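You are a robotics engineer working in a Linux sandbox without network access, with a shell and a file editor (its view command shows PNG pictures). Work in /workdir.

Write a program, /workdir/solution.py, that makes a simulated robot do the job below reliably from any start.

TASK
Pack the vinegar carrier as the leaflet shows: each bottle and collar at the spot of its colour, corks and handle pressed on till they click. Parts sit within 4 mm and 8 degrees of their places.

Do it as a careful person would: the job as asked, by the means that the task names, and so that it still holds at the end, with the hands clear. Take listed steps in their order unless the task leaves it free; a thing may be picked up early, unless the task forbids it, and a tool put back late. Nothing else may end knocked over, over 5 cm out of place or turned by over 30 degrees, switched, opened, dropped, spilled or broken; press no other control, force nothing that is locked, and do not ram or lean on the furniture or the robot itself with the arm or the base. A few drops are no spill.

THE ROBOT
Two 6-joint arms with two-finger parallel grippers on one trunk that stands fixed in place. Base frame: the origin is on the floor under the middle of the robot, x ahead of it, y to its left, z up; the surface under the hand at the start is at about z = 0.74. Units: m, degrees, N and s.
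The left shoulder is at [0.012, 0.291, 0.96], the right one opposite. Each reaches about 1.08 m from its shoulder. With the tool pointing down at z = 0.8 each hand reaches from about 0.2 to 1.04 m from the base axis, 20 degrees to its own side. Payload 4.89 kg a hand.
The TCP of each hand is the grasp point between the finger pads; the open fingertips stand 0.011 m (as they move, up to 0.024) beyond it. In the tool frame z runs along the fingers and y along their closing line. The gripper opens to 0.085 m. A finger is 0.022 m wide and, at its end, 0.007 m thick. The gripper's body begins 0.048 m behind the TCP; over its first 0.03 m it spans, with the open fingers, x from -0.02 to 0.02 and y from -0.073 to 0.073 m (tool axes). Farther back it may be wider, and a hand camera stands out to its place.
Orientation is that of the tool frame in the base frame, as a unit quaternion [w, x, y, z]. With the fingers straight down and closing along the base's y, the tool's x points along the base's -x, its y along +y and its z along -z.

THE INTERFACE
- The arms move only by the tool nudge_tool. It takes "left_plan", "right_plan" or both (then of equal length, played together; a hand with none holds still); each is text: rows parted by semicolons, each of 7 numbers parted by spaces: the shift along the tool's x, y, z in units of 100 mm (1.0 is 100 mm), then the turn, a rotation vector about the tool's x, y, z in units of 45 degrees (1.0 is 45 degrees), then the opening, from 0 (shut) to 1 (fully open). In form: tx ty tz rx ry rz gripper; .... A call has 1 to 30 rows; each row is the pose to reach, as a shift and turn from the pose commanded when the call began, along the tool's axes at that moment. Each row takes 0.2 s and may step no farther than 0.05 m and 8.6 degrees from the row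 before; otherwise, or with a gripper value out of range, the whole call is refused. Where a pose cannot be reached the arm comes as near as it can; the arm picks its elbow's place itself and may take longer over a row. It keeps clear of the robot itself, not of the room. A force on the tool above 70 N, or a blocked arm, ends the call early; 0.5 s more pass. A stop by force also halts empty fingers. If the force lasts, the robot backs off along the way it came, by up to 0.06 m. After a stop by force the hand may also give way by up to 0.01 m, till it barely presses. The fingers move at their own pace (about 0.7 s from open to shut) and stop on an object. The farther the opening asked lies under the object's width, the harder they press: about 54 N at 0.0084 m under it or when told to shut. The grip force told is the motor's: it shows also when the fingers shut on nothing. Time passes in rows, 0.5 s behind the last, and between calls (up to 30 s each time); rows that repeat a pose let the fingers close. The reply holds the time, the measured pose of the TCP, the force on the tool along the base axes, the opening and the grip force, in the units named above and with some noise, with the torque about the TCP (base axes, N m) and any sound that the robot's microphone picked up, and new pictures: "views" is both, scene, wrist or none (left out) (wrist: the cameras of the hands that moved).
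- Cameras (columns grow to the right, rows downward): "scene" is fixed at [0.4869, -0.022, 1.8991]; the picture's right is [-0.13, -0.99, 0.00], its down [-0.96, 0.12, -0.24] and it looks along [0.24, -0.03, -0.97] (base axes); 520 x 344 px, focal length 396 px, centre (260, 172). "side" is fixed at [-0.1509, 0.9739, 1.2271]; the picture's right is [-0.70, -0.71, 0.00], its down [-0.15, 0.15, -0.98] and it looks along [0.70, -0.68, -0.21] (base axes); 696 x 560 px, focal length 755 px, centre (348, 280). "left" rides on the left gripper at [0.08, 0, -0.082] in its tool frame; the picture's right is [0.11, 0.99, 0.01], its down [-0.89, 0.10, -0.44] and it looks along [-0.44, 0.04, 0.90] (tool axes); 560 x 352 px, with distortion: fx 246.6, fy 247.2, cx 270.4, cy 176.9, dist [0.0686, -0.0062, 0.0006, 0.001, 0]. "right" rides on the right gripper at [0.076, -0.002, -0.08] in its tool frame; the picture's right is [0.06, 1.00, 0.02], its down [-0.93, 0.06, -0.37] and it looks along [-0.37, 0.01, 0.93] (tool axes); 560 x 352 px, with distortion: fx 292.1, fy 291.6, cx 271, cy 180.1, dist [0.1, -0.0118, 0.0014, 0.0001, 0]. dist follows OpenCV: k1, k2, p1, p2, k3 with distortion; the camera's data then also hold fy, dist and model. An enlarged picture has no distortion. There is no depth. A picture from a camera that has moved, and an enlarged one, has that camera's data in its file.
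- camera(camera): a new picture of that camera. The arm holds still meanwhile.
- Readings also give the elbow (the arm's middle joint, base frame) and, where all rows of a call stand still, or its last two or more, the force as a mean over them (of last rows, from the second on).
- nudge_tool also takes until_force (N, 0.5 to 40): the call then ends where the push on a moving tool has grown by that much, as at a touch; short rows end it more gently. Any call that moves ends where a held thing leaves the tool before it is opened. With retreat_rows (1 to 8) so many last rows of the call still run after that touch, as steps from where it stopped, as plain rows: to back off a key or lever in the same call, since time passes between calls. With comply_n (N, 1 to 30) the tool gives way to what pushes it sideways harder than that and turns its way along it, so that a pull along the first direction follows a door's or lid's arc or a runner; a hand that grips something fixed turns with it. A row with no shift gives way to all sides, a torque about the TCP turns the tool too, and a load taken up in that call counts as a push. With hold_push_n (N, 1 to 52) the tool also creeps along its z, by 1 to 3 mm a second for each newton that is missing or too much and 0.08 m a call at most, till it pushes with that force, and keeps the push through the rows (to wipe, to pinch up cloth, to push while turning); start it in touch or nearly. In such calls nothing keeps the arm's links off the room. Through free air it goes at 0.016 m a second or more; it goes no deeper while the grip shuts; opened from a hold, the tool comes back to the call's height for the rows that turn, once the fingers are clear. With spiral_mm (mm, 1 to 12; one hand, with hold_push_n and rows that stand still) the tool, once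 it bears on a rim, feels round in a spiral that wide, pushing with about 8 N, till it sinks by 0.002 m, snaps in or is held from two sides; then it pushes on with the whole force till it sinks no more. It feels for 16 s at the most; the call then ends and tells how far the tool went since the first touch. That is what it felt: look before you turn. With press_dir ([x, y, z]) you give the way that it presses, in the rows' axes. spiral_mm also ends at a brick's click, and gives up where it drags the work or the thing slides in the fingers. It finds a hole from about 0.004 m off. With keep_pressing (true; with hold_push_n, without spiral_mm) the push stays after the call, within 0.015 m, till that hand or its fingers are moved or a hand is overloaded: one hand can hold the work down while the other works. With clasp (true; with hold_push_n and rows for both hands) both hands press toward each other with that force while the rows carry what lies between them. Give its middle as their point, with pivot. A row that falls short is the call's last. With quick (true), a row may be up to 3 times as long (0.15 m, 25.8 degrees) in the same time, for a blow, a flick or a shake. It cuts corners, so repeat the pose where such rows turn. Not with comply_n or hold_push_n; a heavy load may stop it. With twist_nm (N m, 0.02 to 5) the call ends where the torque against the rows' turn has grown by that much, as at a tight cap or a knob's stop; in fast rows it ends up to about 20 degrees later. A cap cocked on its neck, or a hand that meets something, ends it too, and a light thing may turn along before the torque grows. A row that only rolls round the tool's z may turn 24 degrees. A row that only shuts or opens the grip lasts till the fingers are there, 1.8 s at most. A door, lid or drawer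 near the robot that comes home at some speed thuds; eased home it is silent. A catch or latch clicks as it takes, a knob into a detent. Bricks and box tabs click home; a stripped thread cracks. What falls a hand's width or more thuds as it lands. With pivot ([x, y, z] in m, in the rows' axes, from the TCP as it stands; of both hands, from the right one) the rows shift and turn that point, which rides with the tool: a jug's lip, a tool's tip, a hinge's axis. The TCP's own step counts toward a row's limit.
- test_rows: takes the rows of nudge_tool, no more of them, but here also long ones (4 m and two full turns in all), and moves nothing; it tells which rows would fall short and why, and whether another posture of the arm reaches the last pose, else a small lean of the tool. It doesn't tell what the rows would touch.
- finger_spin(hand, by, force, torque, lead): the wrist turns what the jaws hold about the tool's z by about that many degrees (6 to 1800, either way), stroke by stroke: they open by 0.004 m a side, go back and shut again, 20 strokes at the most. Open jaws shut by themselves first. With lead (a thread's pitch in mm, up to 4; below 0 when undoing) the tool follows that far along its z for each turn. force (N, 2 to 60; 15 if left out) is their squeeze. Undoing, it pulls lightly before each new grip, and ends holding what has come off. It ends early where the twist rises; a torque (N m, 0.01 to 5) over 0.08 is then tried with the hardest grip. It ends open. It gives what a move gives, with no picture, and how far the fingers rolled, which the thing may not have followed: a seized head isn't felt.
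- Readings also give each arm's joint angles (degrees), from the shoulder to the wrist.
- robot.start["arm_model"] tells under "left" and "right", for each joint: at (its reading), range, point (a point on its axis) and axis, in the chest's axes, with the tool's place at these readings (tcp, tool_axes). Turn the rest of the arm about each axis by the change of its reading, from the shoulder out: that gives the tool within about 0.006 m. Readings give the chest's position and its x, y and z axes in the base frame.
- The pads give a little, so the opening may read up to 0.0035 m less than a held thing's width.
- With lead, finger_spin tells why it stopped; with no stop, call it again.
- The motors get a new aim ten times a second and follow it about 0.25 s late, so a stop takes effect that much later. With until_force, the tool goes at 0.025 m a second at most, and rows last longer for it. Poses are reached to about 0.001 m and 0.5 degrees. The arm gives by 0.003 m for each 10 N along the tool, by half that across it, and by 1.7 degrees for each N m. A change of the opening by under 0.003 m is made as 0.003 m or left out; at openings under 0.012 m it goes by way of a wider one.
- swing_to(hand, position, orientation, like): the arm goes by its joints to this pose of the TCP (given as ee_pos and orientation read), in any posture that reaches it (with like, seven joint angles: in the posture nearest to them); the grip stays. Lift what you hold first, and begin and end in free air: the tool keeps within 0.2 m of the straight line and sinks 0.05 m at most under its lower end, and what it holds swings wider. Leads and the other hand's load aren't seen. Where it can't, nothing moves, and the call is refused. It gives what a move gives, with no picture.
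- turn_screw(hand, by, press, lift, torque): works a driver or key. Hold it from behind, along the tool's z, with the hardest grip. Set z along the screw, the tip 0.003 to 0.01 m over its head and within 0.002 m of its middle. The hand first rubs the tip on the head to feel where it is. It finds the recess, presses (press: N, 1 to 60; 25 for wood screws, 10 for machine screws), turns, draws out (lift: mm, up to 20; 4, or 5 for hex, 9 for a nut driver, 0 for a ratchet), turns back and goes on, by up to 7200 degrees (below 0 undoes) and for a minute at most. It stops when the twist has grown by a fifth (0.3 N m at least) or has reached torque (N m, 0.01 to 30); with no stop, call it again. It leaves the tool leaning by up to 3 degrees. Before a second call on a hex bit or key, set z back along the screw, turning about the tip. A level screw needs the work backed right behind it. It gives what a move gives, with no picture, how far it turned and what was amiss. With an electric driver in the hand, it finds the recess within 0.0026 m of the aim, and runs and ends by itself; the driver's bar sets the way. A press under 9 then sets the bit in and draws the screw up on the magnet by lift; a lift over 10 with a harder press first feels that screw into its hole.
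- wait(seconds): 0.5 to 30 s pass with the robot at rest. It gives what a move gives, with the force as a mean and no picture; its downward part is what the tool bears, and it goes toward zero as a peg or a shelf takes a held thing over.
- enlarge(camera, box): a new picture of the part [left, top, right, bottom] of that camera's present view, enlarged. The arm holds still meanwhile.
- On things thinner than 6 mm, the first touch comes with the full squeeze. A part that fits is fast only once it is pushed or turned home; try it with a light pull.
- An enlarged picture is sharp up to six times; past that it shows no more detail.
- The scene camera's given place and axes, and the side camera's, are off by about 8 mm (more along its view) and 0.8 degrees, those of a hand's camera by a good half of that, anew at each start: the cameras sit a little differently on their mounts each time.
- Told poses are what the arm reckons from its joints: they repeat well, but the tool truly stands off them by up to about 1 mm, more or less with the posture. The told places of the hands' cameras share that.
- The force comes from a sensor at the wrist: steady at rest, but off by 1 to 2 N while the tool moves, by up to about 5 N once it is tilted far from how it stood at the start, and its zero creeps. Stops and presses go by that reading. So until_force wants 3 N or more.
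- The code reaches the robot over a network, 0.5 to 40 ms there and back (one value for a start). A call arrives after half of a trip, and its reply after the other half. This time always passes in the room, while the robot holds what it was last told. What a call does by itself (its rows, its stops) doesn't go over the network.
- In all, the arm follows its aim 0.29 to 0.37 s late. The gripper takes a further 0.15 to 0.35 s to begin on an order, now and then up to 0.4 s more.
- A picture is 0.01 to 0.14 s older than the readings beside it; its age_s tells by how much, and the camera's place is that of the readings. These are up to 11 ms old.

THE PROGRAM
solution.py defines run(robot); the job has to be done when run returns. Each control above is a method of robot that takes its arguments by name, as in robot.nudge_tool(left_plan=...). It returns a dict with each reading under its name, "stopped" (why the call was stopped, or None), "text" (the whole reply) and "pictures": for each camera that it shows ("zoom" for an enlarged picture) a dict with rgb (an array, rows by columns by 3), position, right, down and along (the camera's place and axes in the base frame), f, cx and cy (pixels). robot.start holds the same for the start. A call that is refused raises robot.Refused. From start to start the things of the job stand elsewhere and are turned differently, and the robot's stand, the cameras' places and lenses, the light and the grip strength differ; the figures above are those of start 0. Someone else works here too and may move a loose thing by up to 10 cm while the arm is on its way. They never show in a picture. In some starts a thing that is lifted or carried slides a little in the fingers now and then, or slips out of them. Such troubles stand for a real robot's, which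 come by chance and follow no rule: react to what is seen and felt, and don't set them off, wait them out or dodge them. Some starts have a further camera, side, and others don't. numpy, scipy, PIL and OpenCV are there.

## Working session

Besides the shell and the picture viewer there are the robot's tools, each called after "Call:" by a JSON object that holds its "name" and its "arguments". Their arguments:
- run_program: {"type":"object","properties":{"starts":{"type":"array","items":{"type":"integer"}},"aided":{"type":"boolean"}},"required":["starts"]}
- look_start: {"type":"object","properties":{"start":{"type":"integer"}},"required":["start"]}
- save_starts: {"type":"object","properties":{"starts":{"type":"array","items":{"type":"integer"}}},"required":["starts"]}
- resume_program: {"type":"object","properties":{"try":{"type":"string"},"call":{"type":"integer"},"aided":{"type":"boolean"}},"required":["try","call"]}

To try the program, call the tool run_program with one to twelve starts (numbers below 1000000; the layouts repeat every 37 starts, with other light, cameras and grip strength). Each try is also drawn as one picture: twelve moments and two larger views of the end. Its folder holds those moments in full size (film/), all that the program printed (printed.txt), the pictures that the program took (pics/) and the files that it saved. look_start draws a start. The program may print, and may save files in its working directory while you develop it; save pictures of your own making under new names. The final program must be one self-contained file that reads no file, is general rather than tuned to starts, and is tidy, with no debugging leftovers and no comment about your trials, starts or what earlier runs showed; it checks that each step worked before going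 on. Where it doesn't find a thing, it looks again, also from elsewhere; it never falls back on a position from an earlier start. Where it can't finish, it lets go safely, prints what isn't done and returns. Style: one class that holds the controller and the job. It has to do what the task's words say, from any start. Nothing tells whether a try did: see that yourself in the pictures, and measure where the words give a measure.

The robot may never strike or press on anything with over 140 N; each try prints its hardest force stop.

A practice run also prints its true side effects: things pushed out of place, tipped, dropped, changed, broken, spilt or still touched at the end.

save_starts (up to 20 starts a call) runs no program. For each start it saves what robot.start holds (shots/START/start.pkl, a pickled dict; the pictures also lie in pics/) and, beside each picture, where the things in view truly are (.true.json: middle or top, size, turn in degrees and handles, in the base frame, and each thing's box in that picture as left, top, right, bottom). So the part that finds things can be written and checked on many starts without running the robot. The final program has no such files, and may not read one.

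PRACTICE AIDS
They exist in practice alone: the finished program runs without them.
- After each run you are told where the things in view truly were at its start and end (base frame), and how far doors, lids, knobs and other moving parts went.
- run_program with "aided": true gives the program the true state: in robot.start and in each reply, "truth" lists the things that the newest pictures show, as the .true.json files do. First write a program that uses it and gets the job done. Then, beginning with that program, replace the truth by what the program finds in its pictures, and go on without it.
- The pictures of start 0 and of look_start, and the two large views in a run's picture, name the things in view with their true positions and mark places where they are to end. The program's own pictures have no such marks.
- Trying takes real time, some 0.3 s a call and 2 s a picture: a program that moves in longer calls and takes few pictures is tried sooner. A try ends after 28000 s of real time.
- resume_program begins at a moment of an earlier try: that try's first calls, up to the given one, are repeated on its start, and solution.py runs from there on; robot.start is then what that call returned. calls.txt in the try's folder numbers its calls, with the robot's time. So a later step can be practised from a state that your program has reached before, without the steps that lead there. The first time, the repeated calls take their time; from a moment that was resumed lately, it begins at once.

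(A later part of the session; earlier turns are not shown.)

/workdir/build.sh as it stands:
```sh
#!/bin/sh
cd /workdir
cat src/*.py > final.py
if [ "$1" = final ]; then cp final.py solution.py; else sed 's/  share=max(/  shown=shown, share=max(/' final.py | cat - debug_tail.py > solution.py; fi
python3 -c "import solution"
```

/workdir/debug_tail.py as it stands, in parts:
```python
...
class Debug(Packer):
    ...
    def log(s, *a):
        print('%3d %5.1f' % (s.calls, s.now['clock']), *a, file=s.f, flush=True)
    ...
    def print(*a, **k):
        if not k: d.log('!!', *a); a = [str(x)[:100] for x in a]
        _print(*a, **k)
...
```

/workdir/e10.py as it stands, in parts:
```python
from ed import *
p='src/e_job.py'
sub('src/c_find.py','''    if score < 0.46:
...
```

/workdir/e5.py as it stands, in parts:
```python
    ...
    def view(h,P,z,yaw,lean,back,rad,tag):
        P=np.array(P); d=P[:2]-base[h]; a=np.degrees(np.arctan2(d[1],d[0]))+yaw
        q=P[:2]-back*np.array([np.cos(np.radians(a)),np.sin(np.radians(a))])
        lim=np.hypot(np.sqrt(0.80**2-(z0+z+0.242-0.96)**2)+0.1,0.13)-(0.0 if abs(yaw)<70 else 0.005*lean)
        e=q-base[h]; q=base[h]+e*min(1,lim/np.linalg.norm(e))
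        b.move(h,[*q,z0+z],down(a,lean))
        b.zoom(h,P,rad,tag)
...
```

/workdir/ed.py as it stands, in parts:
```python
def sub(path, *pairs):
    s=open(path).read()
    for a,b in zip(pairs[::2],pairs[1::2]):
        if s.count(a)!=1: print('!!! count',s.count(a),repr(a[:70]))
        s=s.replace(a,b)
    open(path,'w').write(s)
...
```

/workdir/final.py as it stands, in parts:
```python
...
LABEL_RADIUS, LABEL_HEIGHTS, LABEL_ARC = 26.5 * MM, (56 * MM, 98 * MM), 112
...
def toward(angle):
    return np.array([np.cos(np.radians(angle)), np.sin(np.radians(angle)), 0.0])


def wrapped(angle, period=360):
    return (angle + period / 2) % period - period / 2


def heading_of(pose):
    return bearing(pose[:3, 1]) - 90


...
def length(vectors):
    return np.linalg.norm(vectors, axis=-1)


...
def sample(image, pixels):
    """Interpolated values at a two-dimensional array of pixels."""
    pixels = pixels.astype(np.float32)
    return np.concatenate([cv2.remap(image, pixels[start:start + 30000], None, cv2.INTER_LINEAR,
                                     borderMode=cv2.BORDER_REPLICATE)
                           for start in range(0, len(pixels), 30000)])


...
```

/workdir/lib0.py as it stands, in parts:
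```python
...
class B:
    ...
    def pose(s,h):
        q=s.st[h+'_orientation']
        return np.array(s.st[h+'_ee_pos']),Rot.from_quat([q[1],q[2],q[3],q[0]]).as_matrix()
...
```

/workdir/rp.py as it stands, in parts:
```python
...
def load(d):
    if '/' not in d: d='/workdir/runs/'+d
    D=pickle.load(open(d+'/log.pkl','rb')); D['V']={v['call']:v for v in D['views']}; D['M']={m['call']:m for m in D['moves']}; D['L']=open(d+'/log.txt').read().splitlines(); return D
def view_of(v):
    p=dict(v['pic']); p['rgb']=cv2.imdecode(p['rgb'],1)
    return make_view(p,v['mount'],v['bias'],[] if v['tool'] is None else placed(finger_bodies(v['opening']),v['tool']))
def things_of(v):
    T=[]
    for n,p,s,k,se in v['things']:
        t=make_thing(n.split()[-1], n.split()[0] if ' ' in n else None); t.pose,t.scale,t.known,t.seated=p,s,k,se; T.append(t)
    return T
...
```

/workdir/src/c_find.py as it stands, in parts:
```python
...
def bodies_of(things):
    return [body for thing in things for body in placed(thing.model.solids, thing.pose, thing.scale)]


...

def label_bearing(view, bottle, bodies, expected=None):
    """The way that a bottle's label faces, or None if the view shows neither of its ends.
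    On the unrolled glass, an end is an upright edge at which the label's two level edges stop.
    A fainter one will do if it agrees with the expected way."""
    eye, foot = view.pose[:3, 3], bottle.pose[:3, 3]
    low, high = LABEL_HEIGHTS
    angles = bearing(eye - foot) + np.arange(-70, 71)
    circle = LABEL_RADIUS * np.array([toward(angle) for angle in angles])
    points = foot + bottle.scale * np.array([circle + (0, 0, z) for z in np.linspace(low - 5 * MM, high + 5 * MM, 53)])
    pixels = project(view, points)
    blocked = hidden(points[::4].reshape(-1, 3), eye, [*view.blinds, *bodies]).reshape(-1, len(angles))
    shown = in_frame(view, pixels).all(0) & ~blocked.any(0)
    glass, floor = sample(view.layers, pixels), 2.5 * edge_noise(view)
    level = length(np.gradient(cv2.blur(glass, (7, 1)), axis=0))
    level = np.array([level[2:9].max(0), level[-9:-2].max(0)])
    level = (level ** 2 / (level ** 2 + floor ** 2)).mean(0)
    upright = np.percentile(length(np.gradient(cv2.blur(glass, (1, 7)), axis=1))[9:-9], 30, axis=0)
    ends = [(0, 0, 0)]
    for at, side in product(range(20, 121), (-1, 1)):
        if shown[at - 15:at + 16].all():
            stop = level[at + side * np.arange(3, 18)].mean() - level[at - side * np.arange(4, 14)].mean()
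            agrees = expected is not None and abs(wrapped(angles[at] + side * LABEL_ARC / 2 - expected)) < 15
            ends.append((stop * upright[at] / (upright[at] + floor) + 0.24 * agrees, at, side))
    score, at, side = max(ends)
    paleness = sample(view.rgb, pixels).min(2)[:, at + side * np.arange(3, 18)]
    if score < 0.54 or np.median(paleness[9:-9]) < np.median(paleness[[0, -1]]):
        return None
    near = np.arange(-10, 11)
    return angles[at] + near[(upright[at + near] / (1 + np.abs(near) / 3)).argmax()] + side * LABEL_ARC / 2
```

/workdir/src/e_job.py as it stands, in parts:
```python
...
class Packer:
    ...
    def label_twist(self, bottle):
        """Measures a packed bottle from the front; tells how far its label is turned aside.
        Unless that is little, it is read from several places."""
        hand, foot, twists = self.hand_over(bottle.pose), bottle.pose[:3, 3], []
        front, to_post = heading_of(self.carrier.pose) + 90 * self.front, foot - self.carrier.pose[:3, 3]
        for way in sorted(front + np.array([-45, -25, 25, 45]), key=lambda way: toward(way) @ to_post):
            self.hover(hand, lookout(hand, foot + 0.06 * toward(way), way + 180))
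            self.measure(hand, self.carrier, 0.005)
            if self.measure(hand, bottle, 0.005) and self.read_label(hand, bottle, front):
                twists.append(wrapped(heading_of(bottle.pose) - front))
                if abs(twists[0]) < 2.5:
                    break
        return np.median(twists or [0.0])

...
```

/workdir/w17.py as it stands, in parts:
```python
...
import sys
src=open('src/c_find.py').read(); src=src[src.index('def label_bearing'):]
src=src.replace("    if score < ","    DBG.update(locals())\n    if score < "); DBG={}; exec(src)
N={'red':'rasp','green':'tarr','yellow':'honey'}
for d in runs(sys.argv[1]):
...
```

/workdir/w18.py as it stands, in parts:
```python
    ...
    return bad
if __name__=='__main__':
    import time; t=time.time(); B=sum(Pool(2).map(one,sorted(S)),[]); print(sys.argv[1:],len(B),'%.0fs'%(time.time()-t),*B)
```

View /workdir/v/s9.png

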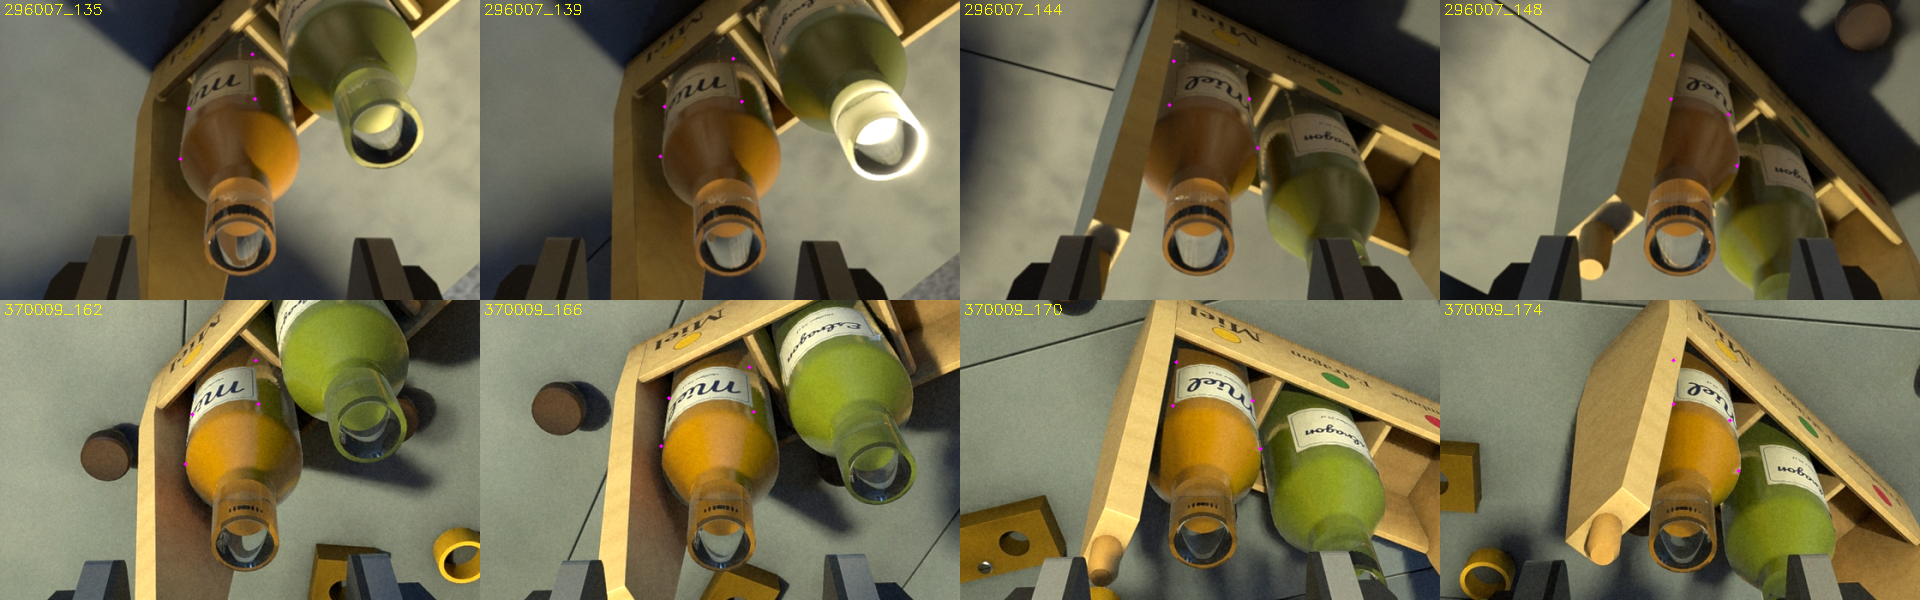

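```bash
cd /workdir && cat > lab4.py <<'E'
from rp import *
import os,collections
S=[]
for d in sorted(glob.glob('runs/*_start*')):
    if not(os.path.exists(d+'/log.pkl') and int(d[5:8])>=20): continue
    D=load(d); k=0; seq=0
    for l in D['L']:
        if '== twist' in l: k=0; seq+=1
        m=re.match(r'\s*(\d+)\s+\S+ label (\w+) bottle',l)
        if not m: continue
        v=D['V'][int(m[1])]; T=things_of(v); t=[t for t in T if t.name==m[2]+' bottle'][0]; C=T[1]
        y=[x['yaw']-90 for x in v['truth'] if x['name'][:4]=={'red':'rasp','green':'tarr','yellow':'hone'}[m[2]]]
        packed=t.pose[2,3]>v['table']+.004
        if y:
            front=min((heading_of(C.pose)+s*90 for s in(-1,1)),key=lambda a:abs(wrapped(a-y[0]))) if packed else None
            S.append(dict(run=d[5:],call=int(m[1]),colour=m[2],k=k if packed else -1,seq=seq,v={a:b for a,b in v.items() if a!='truth'},y=y[0],front=front))
        k+=packed
pickle.dump(S,open('/tmp/lab4.pkl','wb')); print(len(S))
E
cat > lab5.py <<'E'
from rp import *
import collections,sys
if len(sys.argv)>1: exec(open(sys.argv[1]).read())
S=pickle.load(open('/tmp/lab4.pkl','rb')); E=collections.defaultdict(list); bad=[]
for s in S:
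    T=things_of(s['v']); t=[t for t in T if t.name==s['colour']+' bottle'][0]
    a=label_bearing(view_of(s['v']),t,bodies_of([o for o in T if o is not t and o.known]),s['front'])
    e=np.nan if a is None else wrapped(a-s['y']); E[s['k'],s['colour'] if s['k']>=0 else ''].append(e); s['e']=e
    if abs(e)>3.4: bad.append('%s/%d/%s%d:%d'%(s['run'].replace('_start','_'),s['call'],s['colour'][0],s['k'],round(e)))
for k,e in sorted(E.items()):
    e=np.array(e); g=e[e==e]; print(k,len(e),'none',(e!=e).sum(),np.percentile(g,(0,5,50,95,100)).round(1) if len(g) else '')
print(*bad)
E
timeout 280 python3 lab4.py; timeout 280 python3 lab5.py; grep -h "== twist" runs/0[2-4]*/log.txt | sed 's/.*true //; s/ .*//' | python3 -c "
import sys,numpy as np
a=np.abs([float(x) for x in sys.stdin if x[0]!='F']); print(len(a),np.histogram(a,[0,1.5,2.5,3.5,4.5,5.5,6.5,8,12,200])[0])"
```

```text
1210
(-1, '') 849 none 459 [-7.6 -1.2  0.3  1.6  3.5]
(np.int64(0), 'green') 80 none 7 [-5.8 -2.3 -0.   1.4 11.2]
(np.int64(0), 'red') 82 none 8 [-5.2 -1.6 -0.6  0.4  6.8]
(np.int64(0), 'yellow') 77 none 12 [-0.9 -0.6  0.5  1.5  1.8]
(np.int64(1), 'green') 20 none 6 [-2.4 -2.2 -0.6  1.5  1.7]
(np.int64(1), 'red') 20 none 8 [-2.1 -1.7 -0.5  2.1  3.5]
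(np.int64(1), 'yellow') 21 none 15 [-0.3 -0.1  0.9  1.5  1.5]
(np.int64(2), 'green') 12 none 3 [-0.8 -0.6  0.1  0.8  1. ]
(np.int64(2), 'red') 8 none 5 [ 0.9  2.4 15.3 15.5 15.5]
(np.int64(2), 'yellow') 12 none 9 [-6.2 -6.1 -5.4 -3.2 -3. ]
(np.int64(3), 'green') 10 none 3 [-1.6 -1.4  0.2  1.2  1.4]
(np.int64(3), 'red') 8 none 8 
(np.int64(3), 'yellow') 11 none 11 
030_30/151/r-1:3 031_30/140/r-1:4 033_67/196/r0:-5 033_67/230/r0:7 034_132/152/y-1:3 035_134/362/g-1:-8 036_135/156/g0:-5 036_135/172/g0:-5 037_135/156/g0:-6 038_158/168/g0:11 044_296007/144/y2:-6 044_370009/170/y2:-5 044_407010/142/r2:16 044_407010/162/r0:6 044_407010/190/r0:-5 044_407010/194/r1:3 044_407010/198/r2:15
239 [179  26   9   4  10   3   5   1   2]
```

```bash
cd /workdir && python3 - <<'E'
import glob,re,collections
for d in sorted(glob.glob('runs/0[2-4]*/log.txt')):
    T=collections.defaultdict(list); txt=open(d).read()
    for m in re.finditer(r'== twist (\w+) bottle (\S+) true (\S+)',txt):
        if m[3][0]!='F': T[m[1]].append((float(m[2]),float(m[3])))
    for k,t in T.items():
        if any(abs(x[1])>3.5 or abs(x[0])>3.5 for x in t): print(d[5:-8],k,t,'DROP' if '@@ drop '+k+' bottle' in txt else '')
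E
python3 - <<'E'
from rp import *
S=pickle.load(open('/tmp/lab4.pkl','rb')); ims=[]
src=open('src/c_find.py').read(); src=src[src.index('def label_bearing'):].replace("    if score < 0.54","    DBG.update(locals())\n    if score < 0.54"); DBG={}; exec(src)
for s in S:
    if s['k']!=0 or s['run'][:3] in ('034','035','036','037'): continue
    T=things_of(s['v']); t=[t for t in T if t.name==s['colour']+' bottle'][0]; w=view_of(s['v'])
    a=label_bearing(w,t,bodies_of([o for o in T if o is not t and o.known]),s['front'])
    if a is None or abs(wrapped(a-s['y']))>3.4:
        rgb=sample(w.rgb,DBG['pixels']); im=cv2.resize((rgb[::-1]*(200/np.percentile(rgb,97))).clip(0,255).astype(np.uint8),None,fx=3,fy=3)
        for sg in(-1,1):
            i=int(round(wrapped(s['y']+sg*56-DBG['angles'][70])*3+211))
            if 0<=i<423: im[-12:,i]=(0,255,0)
        im[:12,DBG['at']*3+1]=(0,255,255); im[:3,np.repeat(~DBG['shown'],3)]=(255,0,0)
        cv2.putText(im,'%s %d s%.2f %s'%(s['run'][9:],s['call'],DBG['score'],'none' if a is None else round(wrapped(a-s['y']))),(2,150),0,.45,(255,255,255)); ims.append(im)
while len(ims)%4: ims.append(0*ims[0])
cv2.imwrite('v/a.jpg',np.vstack([np.hstack(ims[i:i+4]) for i in range(0,len(ims),4)])[...,::-1]); print(len(ims))
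E
```

```text
031_start29 green [(3.2, 5.6)] 
031_start30 red [(-5.3, -4.6), (0.0, 1.1)] 
031_start57 green [(0.0, 75.8)] 
031_start58 green [(-4.9, -4.6), (0.8, 0.4)] 
031_start60 yellow [(0.0, -3.6)] 
032_start57 green [(2.5, 3.6)] 
032_start57 yellow [(-3.8, -3.2), (0.9, -0.1)] 
032_start64 red [(-7.1, -6.6), (-1.1, -0.5)] 
033_start67 green [(-4.1, -4.6), (0.1, -0.6)] 
033_start67 red [(-4.7, 0.4), (4.7, 5.4), (7.1, 0.4), (-8.1, -6.6)] 
034_start103 green [(8.9, 9.4), (0.4, 0.4)] 
034_start104 yellow [(-3.7, -0.7), (0.0, 2.3)] 
034_start104 red [(-4.1, -2.7), (-0.2, 1.3)] 
035_start134 green [(8.0, 7.6), (-0.6, -0.4)] 
035_start134 red [(3.7, 4.7), (1.4, 1.7)] 
036_start135 green [(-4.9, 0.3), (-0.2, 5.3)] 
037_start135 green [(-5.7, 0.2), (6.3, 5.9), (-1.2, 0.2)] 
038_start148 yellow [(4.5, 3.6), (-0.9, -0.3)] 
038_start151 yellow [(4.8, 4.6), (0.4, 0.6)] 
038_start154 green [(-5.1, -5.0), (1.2, -0.1)] 
043_start33 yellow [(7.1, 7.3), (0.2, 0.6)] 
043_start70 red [(-5.2, -5.0), (0.6, 1.0)] 
044_start296007 yellow [(-8.4, -2.3), (0.0, 6.6)] 
044_start333008 red [(5.2, 5.7), (0.8, 0.8)] 
044_start37000 green [(-4.9, -4.3), (-0.4, 0.6)] 
044_start370009 yellow [(-3.3, -4.7)] 
044_start407010 red [(14.1, -1.7), (-13.6, -15.7), (0.8, -2.6)] 
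24
```

View /workdir/v/a.jpg

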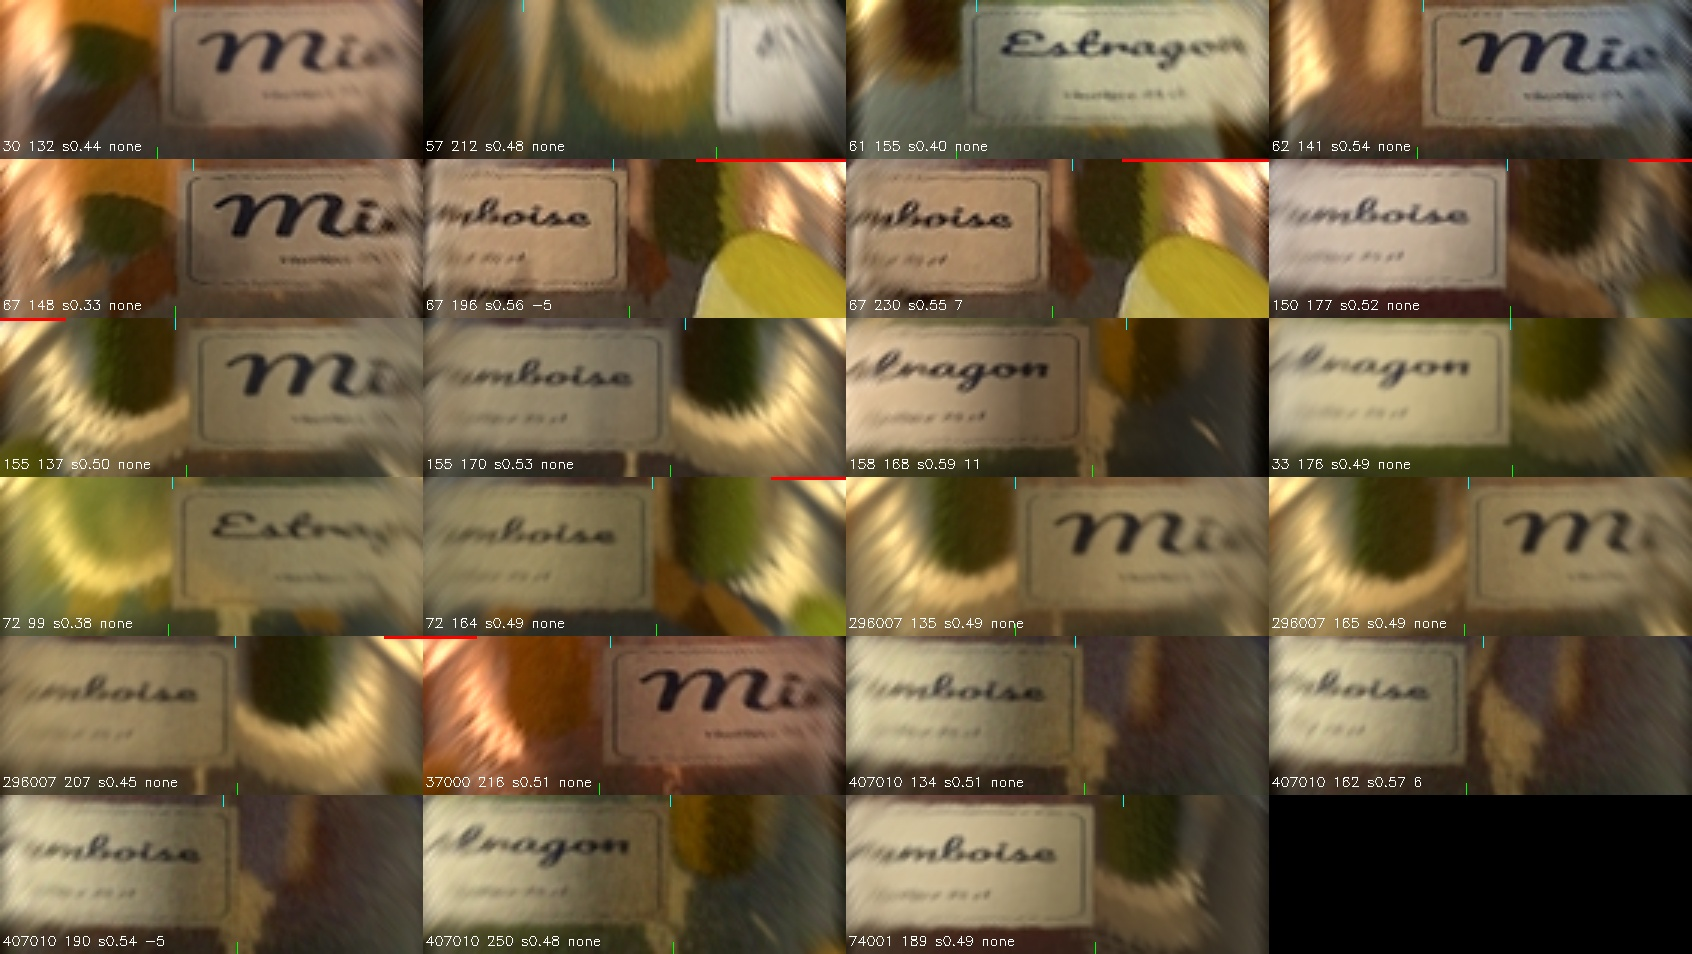

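```bash
cd /workdir && cat > lab6.py <<'E'
from rp import *
S=pickle.load(open('/tmp/lab4.pkl','rb')); U=[]
src=open('src/c_find.py').read(); src=src[src.index('def label_bearing'):].replace("    if score < 0.54","    DBG.update(locals())\n    if score < 0.54"); DBG={}; exec(src)
for s in S:
    T=things_of(s['v']); t=[t for t in T if t.name==s['colour']+' bottle'][0]; w=view_of(s['v'])
    a=label_bearing(w,t,bodies_of([o for o in T if o is not t and o.known]),s['front'])
    u={k:v for k,v in s.items() if k!='v'}; u.update({k:DBG[k] for k in('angles','shown','level','upright','floor','glass')},rgb=sample(w.rgb,DBG['pixels']),old=a); U.append(u)
pickle.dump(U,open('/tmp/lab6.pkl','wb'))
E
python3 lab6.py; cat > lab7.py <<'E'
from rp import *
U=pickle.load(open('/tmp/lab6.pkl','rb'))
for gap,pc,cut in ((2,30,12),(2,15,12),(2,5,13),(3,15,12)):
    on=[];off=[];pos=[]
    for u in U:
        G=np.log(cv2.blur(u['glass'][...,0],(1,7))+5)[cut:-cut]
        line=np.percentile(np.minimum(np.roll(G,gap,1),np.roll(G,-gap,1))-G,pc,axis=0); mask=np.ones(141,bool); mask[:20]=mask[121:]=False; mask&=u['shown']
        for side in(-1,1):
            e=wrapped(u['y']-side*56-u['angles'][70])+70; c=int(round(e+side*4.5))
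            if -5<c<146: mask[max(0,c-3):c+4]=False
            if 20<=e<=120 and u['shown'][int(e)-15:int(e)+16].all():
                j=c-3+line[c-3:c+4].argmax(); on.append(line[j]); pos.append((j-e)*side)
        if mask.any(): off.append(line[mask].max())
    print(gap,pc,len(on),'on',np.percentile(on,(1,3,10,50))*100,'off',np.percentile(off,(50,90,97,99,100))*100,'pos',np.percentile(pos,(1,10,50,90,99)))
E
python3 lab7.py
```

```text
2 30 845 on [-4.35 -2.72 -0.05  8.54] off [ 0.14  1.42  2.78  4.42 11.41] pos [2.88 3.67 4.58 5.67 7.71]
2 15 845 on [-5.1  -3.6  -0.38  6.62] off [-0.14  0.87  2.04  3.22 10.56] pos [2.78 3.75 4.66 5.75 7.56]
2 5 845 on [-5.99 -4.14 -1.4   4.32] off [-0.32  0.63  1.7   2.72  9.82] pos [3.06 3.89 4.79 5.87 7.67]
3 15 845 on [-12.2   -7.42  -3.81   3.94] off [-0.01  1.76  3.44  6.78 20.87] pos [2.91 4.23 5.1  6.2  7.69]
```

```bash
cd /workdir && cat > lab8.py <<'E'
from rp import *
U=pickle.load(open('/tmp/lab6.pkl','rb'))
for u in U:
    G=np.log(cv2.blur(u['glass'][...,0],(1,7))+5)[12:-12]
    u['line']=np.percentile(np.minimum(np.roll(G,2,1),np.roll(G,-2,1))-G,20,axis=0); C=[]
    level,upright,floor,angles=u['level'],u['upright'],u['floor'],u['angles']
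    for at,side in product(range(20,121),(-1,1)):
        if u['shown'][at-15:at+16].all():
            stop=level[at+side*np.arange(3,18)].mean()-level[at-side*np.arange(4,14)].mean()
            agrees=u['front'] is not None and abs(wrapped(angles[at]+side*56-u['front']))<15
            C.append((at,side,stop,upright[at]/(upright[at]+floor),agrees,u['line'][at+side*np.arange(4,6)].mean(),u['line'][at+side*np.arange(4,6)].max()))
    u['C']=np.array(C).reshape(-1,7)
def read(u,w,wa,thr,l0,mode,k):
    C=u['C']
    if not len(C): return None
    l=C[:,k].clip(min=0); fr=l/(l+l0)
    sc=(C[:,2]+w*fr)*C[:,3]+wa*C[:,4] if mode else C[:,2]*C[:,3]+w*fr+wa*C[:,4]; i=sc.argmax(); at,side=C[i,:2].astype(int)
    p=u['rgb'].min(2)[:,at+side*np.arange(3,18)]
    if sc[i]<thr or np.median(p[9:-9])<np.median(p[[0,-1]]): return None
    near=np.arange(-10,11) if fr[i]<.3 else np.arange(0,1)
    return u['angles'][at]+near[(u['upright'][at+near]/(1+np.abs(near)/3)).argmax()]+side*56
def report(tag,f):
    o=[]
    for name,sel in (('loose',lambda u:u['k']<0),('good',lambda u:u['k'] in(0,1) or u['k']>0 and u['colour']=='green'),('post',lambda u:u['k']>1 and u['colour']!='green')):
        A=[(f(u),u) for u in U if sel(u)]; e=np.array([wrapped(a-u['y']) for a,u in A if a is not None])
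        o.append('%s %d/%d sd%.2f %s'%(name,len(e),len(A),e[abs(e)<3.4].std(),e[abs(e)>3.4].round().astype(int).tolist()))
    print(tag,*o)
if __name__=='__main__':
  report('old',lambda u:u['old'])
  for P in product((.5,.8),(.24,),(.6,.7),(.03,),(0,1),(5,6)): report(P,lambda u:read(u,*P))
E
python3 lab8.py 2>/dev/null
```

```text
old loose 390/849 sd0.86 [3, 4, 3, -8] good 260/322 sd0.92 [-5, 7, -5, -5, -6, 11, 6, -5, 3] post 6/39 sd1.95 [-6, -5, 16, 15]
(0.5, 0.24, 0.6, 0.03, 0, 5) loose 449/849 sd0.77 [-5, -5, -6, 3, 4, 3, -6, -5] good 287/322 sd0.58 [-5, -6] post 4/39 sd0.00 [-5, 16, 15]
(0.5, 0.24, 0.6, 0.03, 0, 6) loose 466/849 sd0.81 [-5, -5, -7, -5, 3, 4, 3, -6, -5] good 298/322 sd0.77 [-6] post 4/39 sd0.00 [-5, 16, 15]
(0.5, 0.24, 0.6, 0.03, 1, 5) loose 442/849 sd0.77 [-5, -5, -6, 3, 4, 3, -6, -5] good 278/322 sd0.60 [-5, -6] post 4/39 sd0.00 [-5, 16, 15]
(0.5, 0.24, 0.6, 0.03, 1, 6) loose 459/849 sd0.82 [-5, -5, -7, -5, 3, 4, 3, -6, -5] good 293/322 sd0.78 [-6] post 4/39 sd0.00 [-5, 16, 15]
(0.5, 0.24, 0.7, 0.03, 0, 5) loose 404/849 sd0.73 [-5, -5, 3, -5] good 261/322 sd0.57 [] post 1/39 sd0.00 []
(0.5, 0.24, 0.7, 0.03, 0, 6) loose 429/849 sd0.78 [-5, -5, -5, 3, -6, -5] good 283/322 sd0.77 [] post 1/39 sd0.00 []
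(0.5, 0.24, 0.7, 0.03, 1, 5) loose 386/849 sd0.71 [3] good 243/322 sd0.57 [] post 1/39 sd0.00 []
(0.5, 0.24, 0.7, 0.03, 1, 6) loose 410/849 sd0.78 [-5, -5, 3, -6, -5] good 269/322 sd0.78 [] post 1/39 sd0.00 []
(0.8, 0.24, 0.6, 0.03, 0, 5) loose 465/849 sd0.77 [-5, -5, -6, -6, 3, 4, 3, -5, -5] good 292/322 sd0.57 [-5, -6] post 4/39 sd0.00 [-5, 16, 15]
(0.8, 0.24, 0.6, 0.03, 0, 6) loose 480/849 sd0.82 [4, -5, -5, -7, -5, 3, 4, 3, -6, -5] good 302/322 sd0.76 [-6] post 4/39 sd0.00 [-5, 16, 15]
(0.8, 0.24, 0.6, 0.03, 1, 5) loose 461/849 sd0.77 [-5, -5, -6, -6, 3, 4, 3, -5, -5] good 290/322 sd0.58 [-5, -6] post 4/39 sd0.00 [-5, 16, 15]
(0.8, 0.24, 0.6, 0.03, 1, 6) loose 473/849 sd0.82 [-5, -5, -7, -5, 3, 4, 3, -6, -5] good 299/322 sd0.79 [-6] post 4/39 sd0.00 [-5, 16, 15]
(0.8, 0.24, 0.7, 0.03, 0, 5) loose 430/849 sd0.74 [-5, -5, -6, 3, -5, -5] good 278/322 sd0.56 [] post 1/39 sd0.00 []
(0.8, 0.24, 0.7, 0.03, 0, 6) loose 449/849 sd0.79 [-5, -5, -7, -5, 3, -6, -5] good 293/322 sd0.76 [] post 1/39 sd0.00 []
(0.8, 0.24, 0.7, 0.03, 1, 5) loose 419/849 sd0.73 [-5, -5, -6, 3, -5, -5] good 265/322 sd0.58 [] post 1/39 sd0.00 []
(0.8, 0.24, 0.7, 0.03, 1, 6) loose 445/849 sd0.79 [-5, -5, -7, -5, 3, -6, -5] good 289/322 sd0.79 [] post 1/39 sd0.00 []
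```

```bash
cd /workdir && cat > lab9.py <<'E'
from lab8 import *
def read(u,w,wa,thr,pen,blur,k):
    C=u['C']
    if not len(C): return None
    l=u['line'].clip(min=0); line=l/(l+.03); A,Sd=C[:,0].astype(int),C[:,1].astype(int)
    pair=np.array([line[A+4*Sd],line[A+5*Sd]]); fr=pair.mean(0) if blur else pair.max(0)
    sc=C[:,2]*C[:,3]+w*fr-pen*np.max([line[A-1],line[A],line[A+1]],0)+wa*C[:,4]; i=sc.argmax(); at,side=A[i],Sd[i]
    p=u['rgb'].min(2)[:,at+side*np.arange(3,18)]
    if sc[i]<thr or np.median(p[9:-9])<np.median(p[[0,-1]]): return None
    near=np.arange(-10,11)
    return u['angles'][at]+near[(u['upright'][at+near]/(1+np.abs(near)*(1/3+k*fr[i]))).argmax()]+side*56
for P in product((.8,),(.3,),(.66,.72),(0,.5),(0,1),(3,)): report(P,lambda u:read(u,*P))
P=(.8,.3,.66,0,1,3); print([(u['run'],u['call'],u['colour']) for u in U if (a:=read(u,*P)) is not None and abs(wrapped(a-u['y']))>4])
E
python3 lab9.py 2>/dev/null
```

```text
(0.8, 0.3, 0.66, 0, 0, 3) loose 468/849 sd0.82 [-5, -5, -7, -5, 3, 3, -6, -5] good 301/322 sd0.76 [-6] post 4/39 sd0.00 [-5, 16, 15]
(0.8, 0.3, 0.66, 0, 1, 3) loose 450/849 sd0.76 [-5, -5, -6, 3, 3, -6, -5] good 297/322 sd0.61 [-6] post 4/39 sd0.00 [-5, 16, 15]
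(0.8, 0.3, 0.66, 0.5, 0, 3) loose 468/849 sd0.82 [-5, -5, -7, -5, -4, 3, 3, -6, -5] good 301/322 sd0.76 [-6] post 3/39 sd0.00 [16, 15]
(0.8, 0.3, 0.66, 0.5, 1, 3) loose 448/849 sd0.75 [-5, -5, -6, -5, 3, 3, -6, -5] good 297/322 sd0.62 [-6] post 3/39 sd0.00 [16, 15]
(0.8, 0.3, 0.72, 0, 0, 3) loose 444/849 sd0.79 [-5, -5, -7, -5, 3, -6, -5] good 299/322 sd0.76 [] post 2/39 sd0.00 [-5]
(0.8, 0.3, 0.72, 0, 1, 3) loose 421/849 sd0.72 [-5, -5, -6, 3, -6, -5] good 293/322 sd0.60 [] post 2/39 sd0.00 [-5]
(0.8, 0.3, 0.72, 0.5, 0, 3) loose 444/849 sd0.79 [-5, -5, -7, -5, -4, 3, -6, -5] good 299/322 sd0.77 [] post 1/39 sd0.00 []
(0.8, 0.3, 0.72, 0.5, 1, 3) loose 416/849 sd0.71 [-5, -5, -6, 3, -6, -5] good 293/322 sd0.61 [] post 1/39 sd0.00 []
[('023_start77', 98, 'yellow'), ('023_start77', 125, 'yellow'), ('025_start114', 131, 'yellow'), ('037_start135', 156, 'green'), ('038_start151', 139, 'yellow'), ('044_start148003', 108, 'yellow'), ('044_start370009', 170, 'yellow'), ('044_start407010', 142, 'red'), ('044_start407010', 198, 'red')]
```

```bash
cd /workdir && cat > lab10.py <<'E'
src=open('lab9.py').read(); exec(src[:src.index('for P in')])
P=(.8,.3,.72,0,1,3); ims=[]
for u in U:
    if (a:=read(u,*P)) is not None and abs(wrapped(a-u['y']))>4:
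        rgb=u['rgb']; im=cv2.resize((rgb[::-1]*(200/np.percentile(rgb,97))).clip(0,255).astype(np.uint8),None,fx=2,fy=2)
        for b,sl,c in((u['y'],slice(-8,None),(0,255,0)),(a,slice(0,8),(0,255,255))):
            for sg in(-1,1):
                i=int(round(wrapped(b+sg*56-u['angles'][70])*2+140.5))
                if 0<=i<282: im[sl,i]=c
        ims.append(im)
while len(ims)%3: ims.append(0*ims[0])
cv2.imwrite('v/a.jpg',np.vstack([np.hstack(ims[i:i+3]) for i in range(0,len(ims),3)])[...,::-1])
for pc in (5,10,30):
    for u in U:
        G=np.log(cv2.blur(u['glass'][...,0],(1,7))+5)[12:-12]
        u['line']=np.percentile(np.minimum(np.roll(G,2,1),np.roll(G,-2,1))-G,pc,axis=0)
    report(pc,lambda u:read(u,*P))
E
python3 lab10.py 2>/dev/null
```

```text
5 loose 366/849 sd0.75 [-5, -5, -6, 3] good 275/322 sd0.75 [] post 2/39 sd0.00 [-5]
10 loose 398/849 sd0.73 [-5, -5, -6, 3] good 284/322 sd0.68 [] post 2/39 sd0.00 [-5]
30 loose 429/849 sd0.73 [-5, -5, -6, 3, -6, -5] good 296/322 sd0.59 [7] post 2/39 sd0.00 [-5]
```

View /workdir/v/a.jpg

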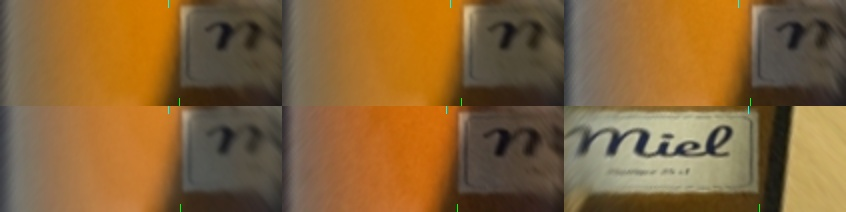

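```bash
cd /workdir && cat > lab10.py <<'E'
src=open('lab9.py').read(); exec(src[:src.index('for P in')])
P=(.8,.3,.72,0,1,3)
def ridge(G): return np.minimum(np.roll(G,2,1),np.roll(G,-2,1))-G
for mode in ('pale','paleblur','sym.1','sym.25'):
    for u in U:
        B=cv2.blur(u['glass'],(1,7))[12:-12]; G=np.log(B[...,0]+5); Pl=np.log(cv2.blur(u['rgb'].min(2).astype(np.float32),(1,7 if mode=='pale' else 15))+5)[12:-12]
        R=ridge(Pl) if mode[0]=='p' else ridge(G)-float(mode[3:])*length((np.roll(B,2,1)-np.roll(B,-2,1))[...,1:])/(B[...,0]+5)
        u['line']=np.percentile(R,20,axis=0)
    report(mode,lambda u:read(u,*P))
E
python3 lab10.py 2>/dev/null
```

```text
pale loose 483/849 sd0.77 [4, 3] good 302/322 sd0.59 [] post 2/39 sd0.00 [-5]
paleblur loose 484/849 sd0.78 [4, 3] good 301/322 sd0.59 [] post 2/39 sd0.00 [-5]
sym.1 loose 413/849 sd0.72 [3] good 293/322 sd0.61 [] post 2/39 sd0.00 [-5]
sym.25 loose 401/849 sd0.73 [3] good 290/322 sd0.65 [] post 2/39 sd0.00 [-5]
```

```bash
cd /workdir && python3 - <<'E'
from ed import sub
sub('src/c_find.py','''    On the unrolled glass, an end is an upright edge at which the label's two level edges stop.
    A fainter one will do if it agrees with the expected way."""''','''    On the unrolled glass, an end is an upright edge at which the label's two level edges stop, with
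    the thin line of a printed frame just inside. A fainter one will do if it agrees with the expected way."""''',
'''    ends = [(0, 0, 0)]
''','''    paleness = np.log(sample(view.rgb, pixels).min(2) + 5.0)
    paper = cv2.blur(paleness, (1, 7))[12:-12]
    line = np.percentile(np.minimum(np.roll(paper, 2, 1), np.roll(paper, -2, 1)) - paper, 20, axis=0).clip(min=0)
    line /= line + 0.03
    ends = [(0, 0, 0, 0)]
''',
'''            agrees = expected''','''            framed = (line[at + 4 * side] + line[at + 5 * side]) / 2
            agrees = expected''',
'''+ 0.24 * agrees, at, side))
    score, at, side = max(ends)
    paleness = sample(view.rgb, pixels).min(2)[:, at + side * np.arange(3, 18)]
    if score < 0.54 or np.median(paleness[9:-9]) < np.median(paleness[[0, -1]]):
        return None
    near = np.arange(-10, 11)
    return angles[at] + near[(upright[at + near] / (1 + np.abs(near) / 3)).argmax()] + side * LABEL_ARC / 2''',
'''+ 0.8 * framed + 0.3 * agrees, at, side, framed))
    score, at, side, framed = max(ends)
    inside = paleness[:, at + side * np.arange(3, 18)]
    if score < 0.72 or np.median(inside[9:-9]) < np.median(inside[[0, -1]]):
        return None
    near = np.arange(-10, 11)
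    at += near[(upright[at + near] / (1 + np.abs(near) * (0.33 + 3 * framed))).argmax()]
    return angles[at] + side * LABEL_ARC / 2''')
sub('src/e_job.py','''        Unless that is little, it is read from several places."""''','''        Unless that is little, it is read from several places, but never past a post."""''',
'''        for way in sorted(front + np.array([-45, -25, 25, 45]), key=lambda way: toward(way) @ to_post):
''','''        ways = [way for way in front + np.array([45, 56, 30, -45, -56, -30]) if toward(way) @ to_post < 0.01]
        for way in ways:
''',
'''                if abs(twists[0]) < 2.5:
''','''                if abs(twists[0]) < 2.5 or len(twists) == 3:
''')
E
./build.sh; awk 'length>120' final.py; timeout 280 python3 lab5.py | sed 's/np.int64//' | grep -v "^((2\|^((3"
```

```text
(-1, '') 849 none 366 [-2.4 -1.   0.2  1.5  3.6]
((0), 'green') 80 none 4 [-1.2 -1.   0.   1.   1.9]
((0), 'red') 82 none 0 [-1.4 -0.9 -0.1  0.9  1.4]
((0), 'yellow') 77 none 1 [-0.9 -0.6  0.2  0.9  1.2]
((1), 'green') 20 none 1 [-1.6 -1.1  0.2  0.7  0.8]
((1), 'red') 20 none 6 [-1.4 -1.2  0.2  0.7  0.9]
((1), 'yellow') 21 none 8 [-0.6 -0.4  0.5  1.5  1.6]
034_131/106/g-1:4 034_132/152/y-1:3 044_370009/170/y2:-5
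```

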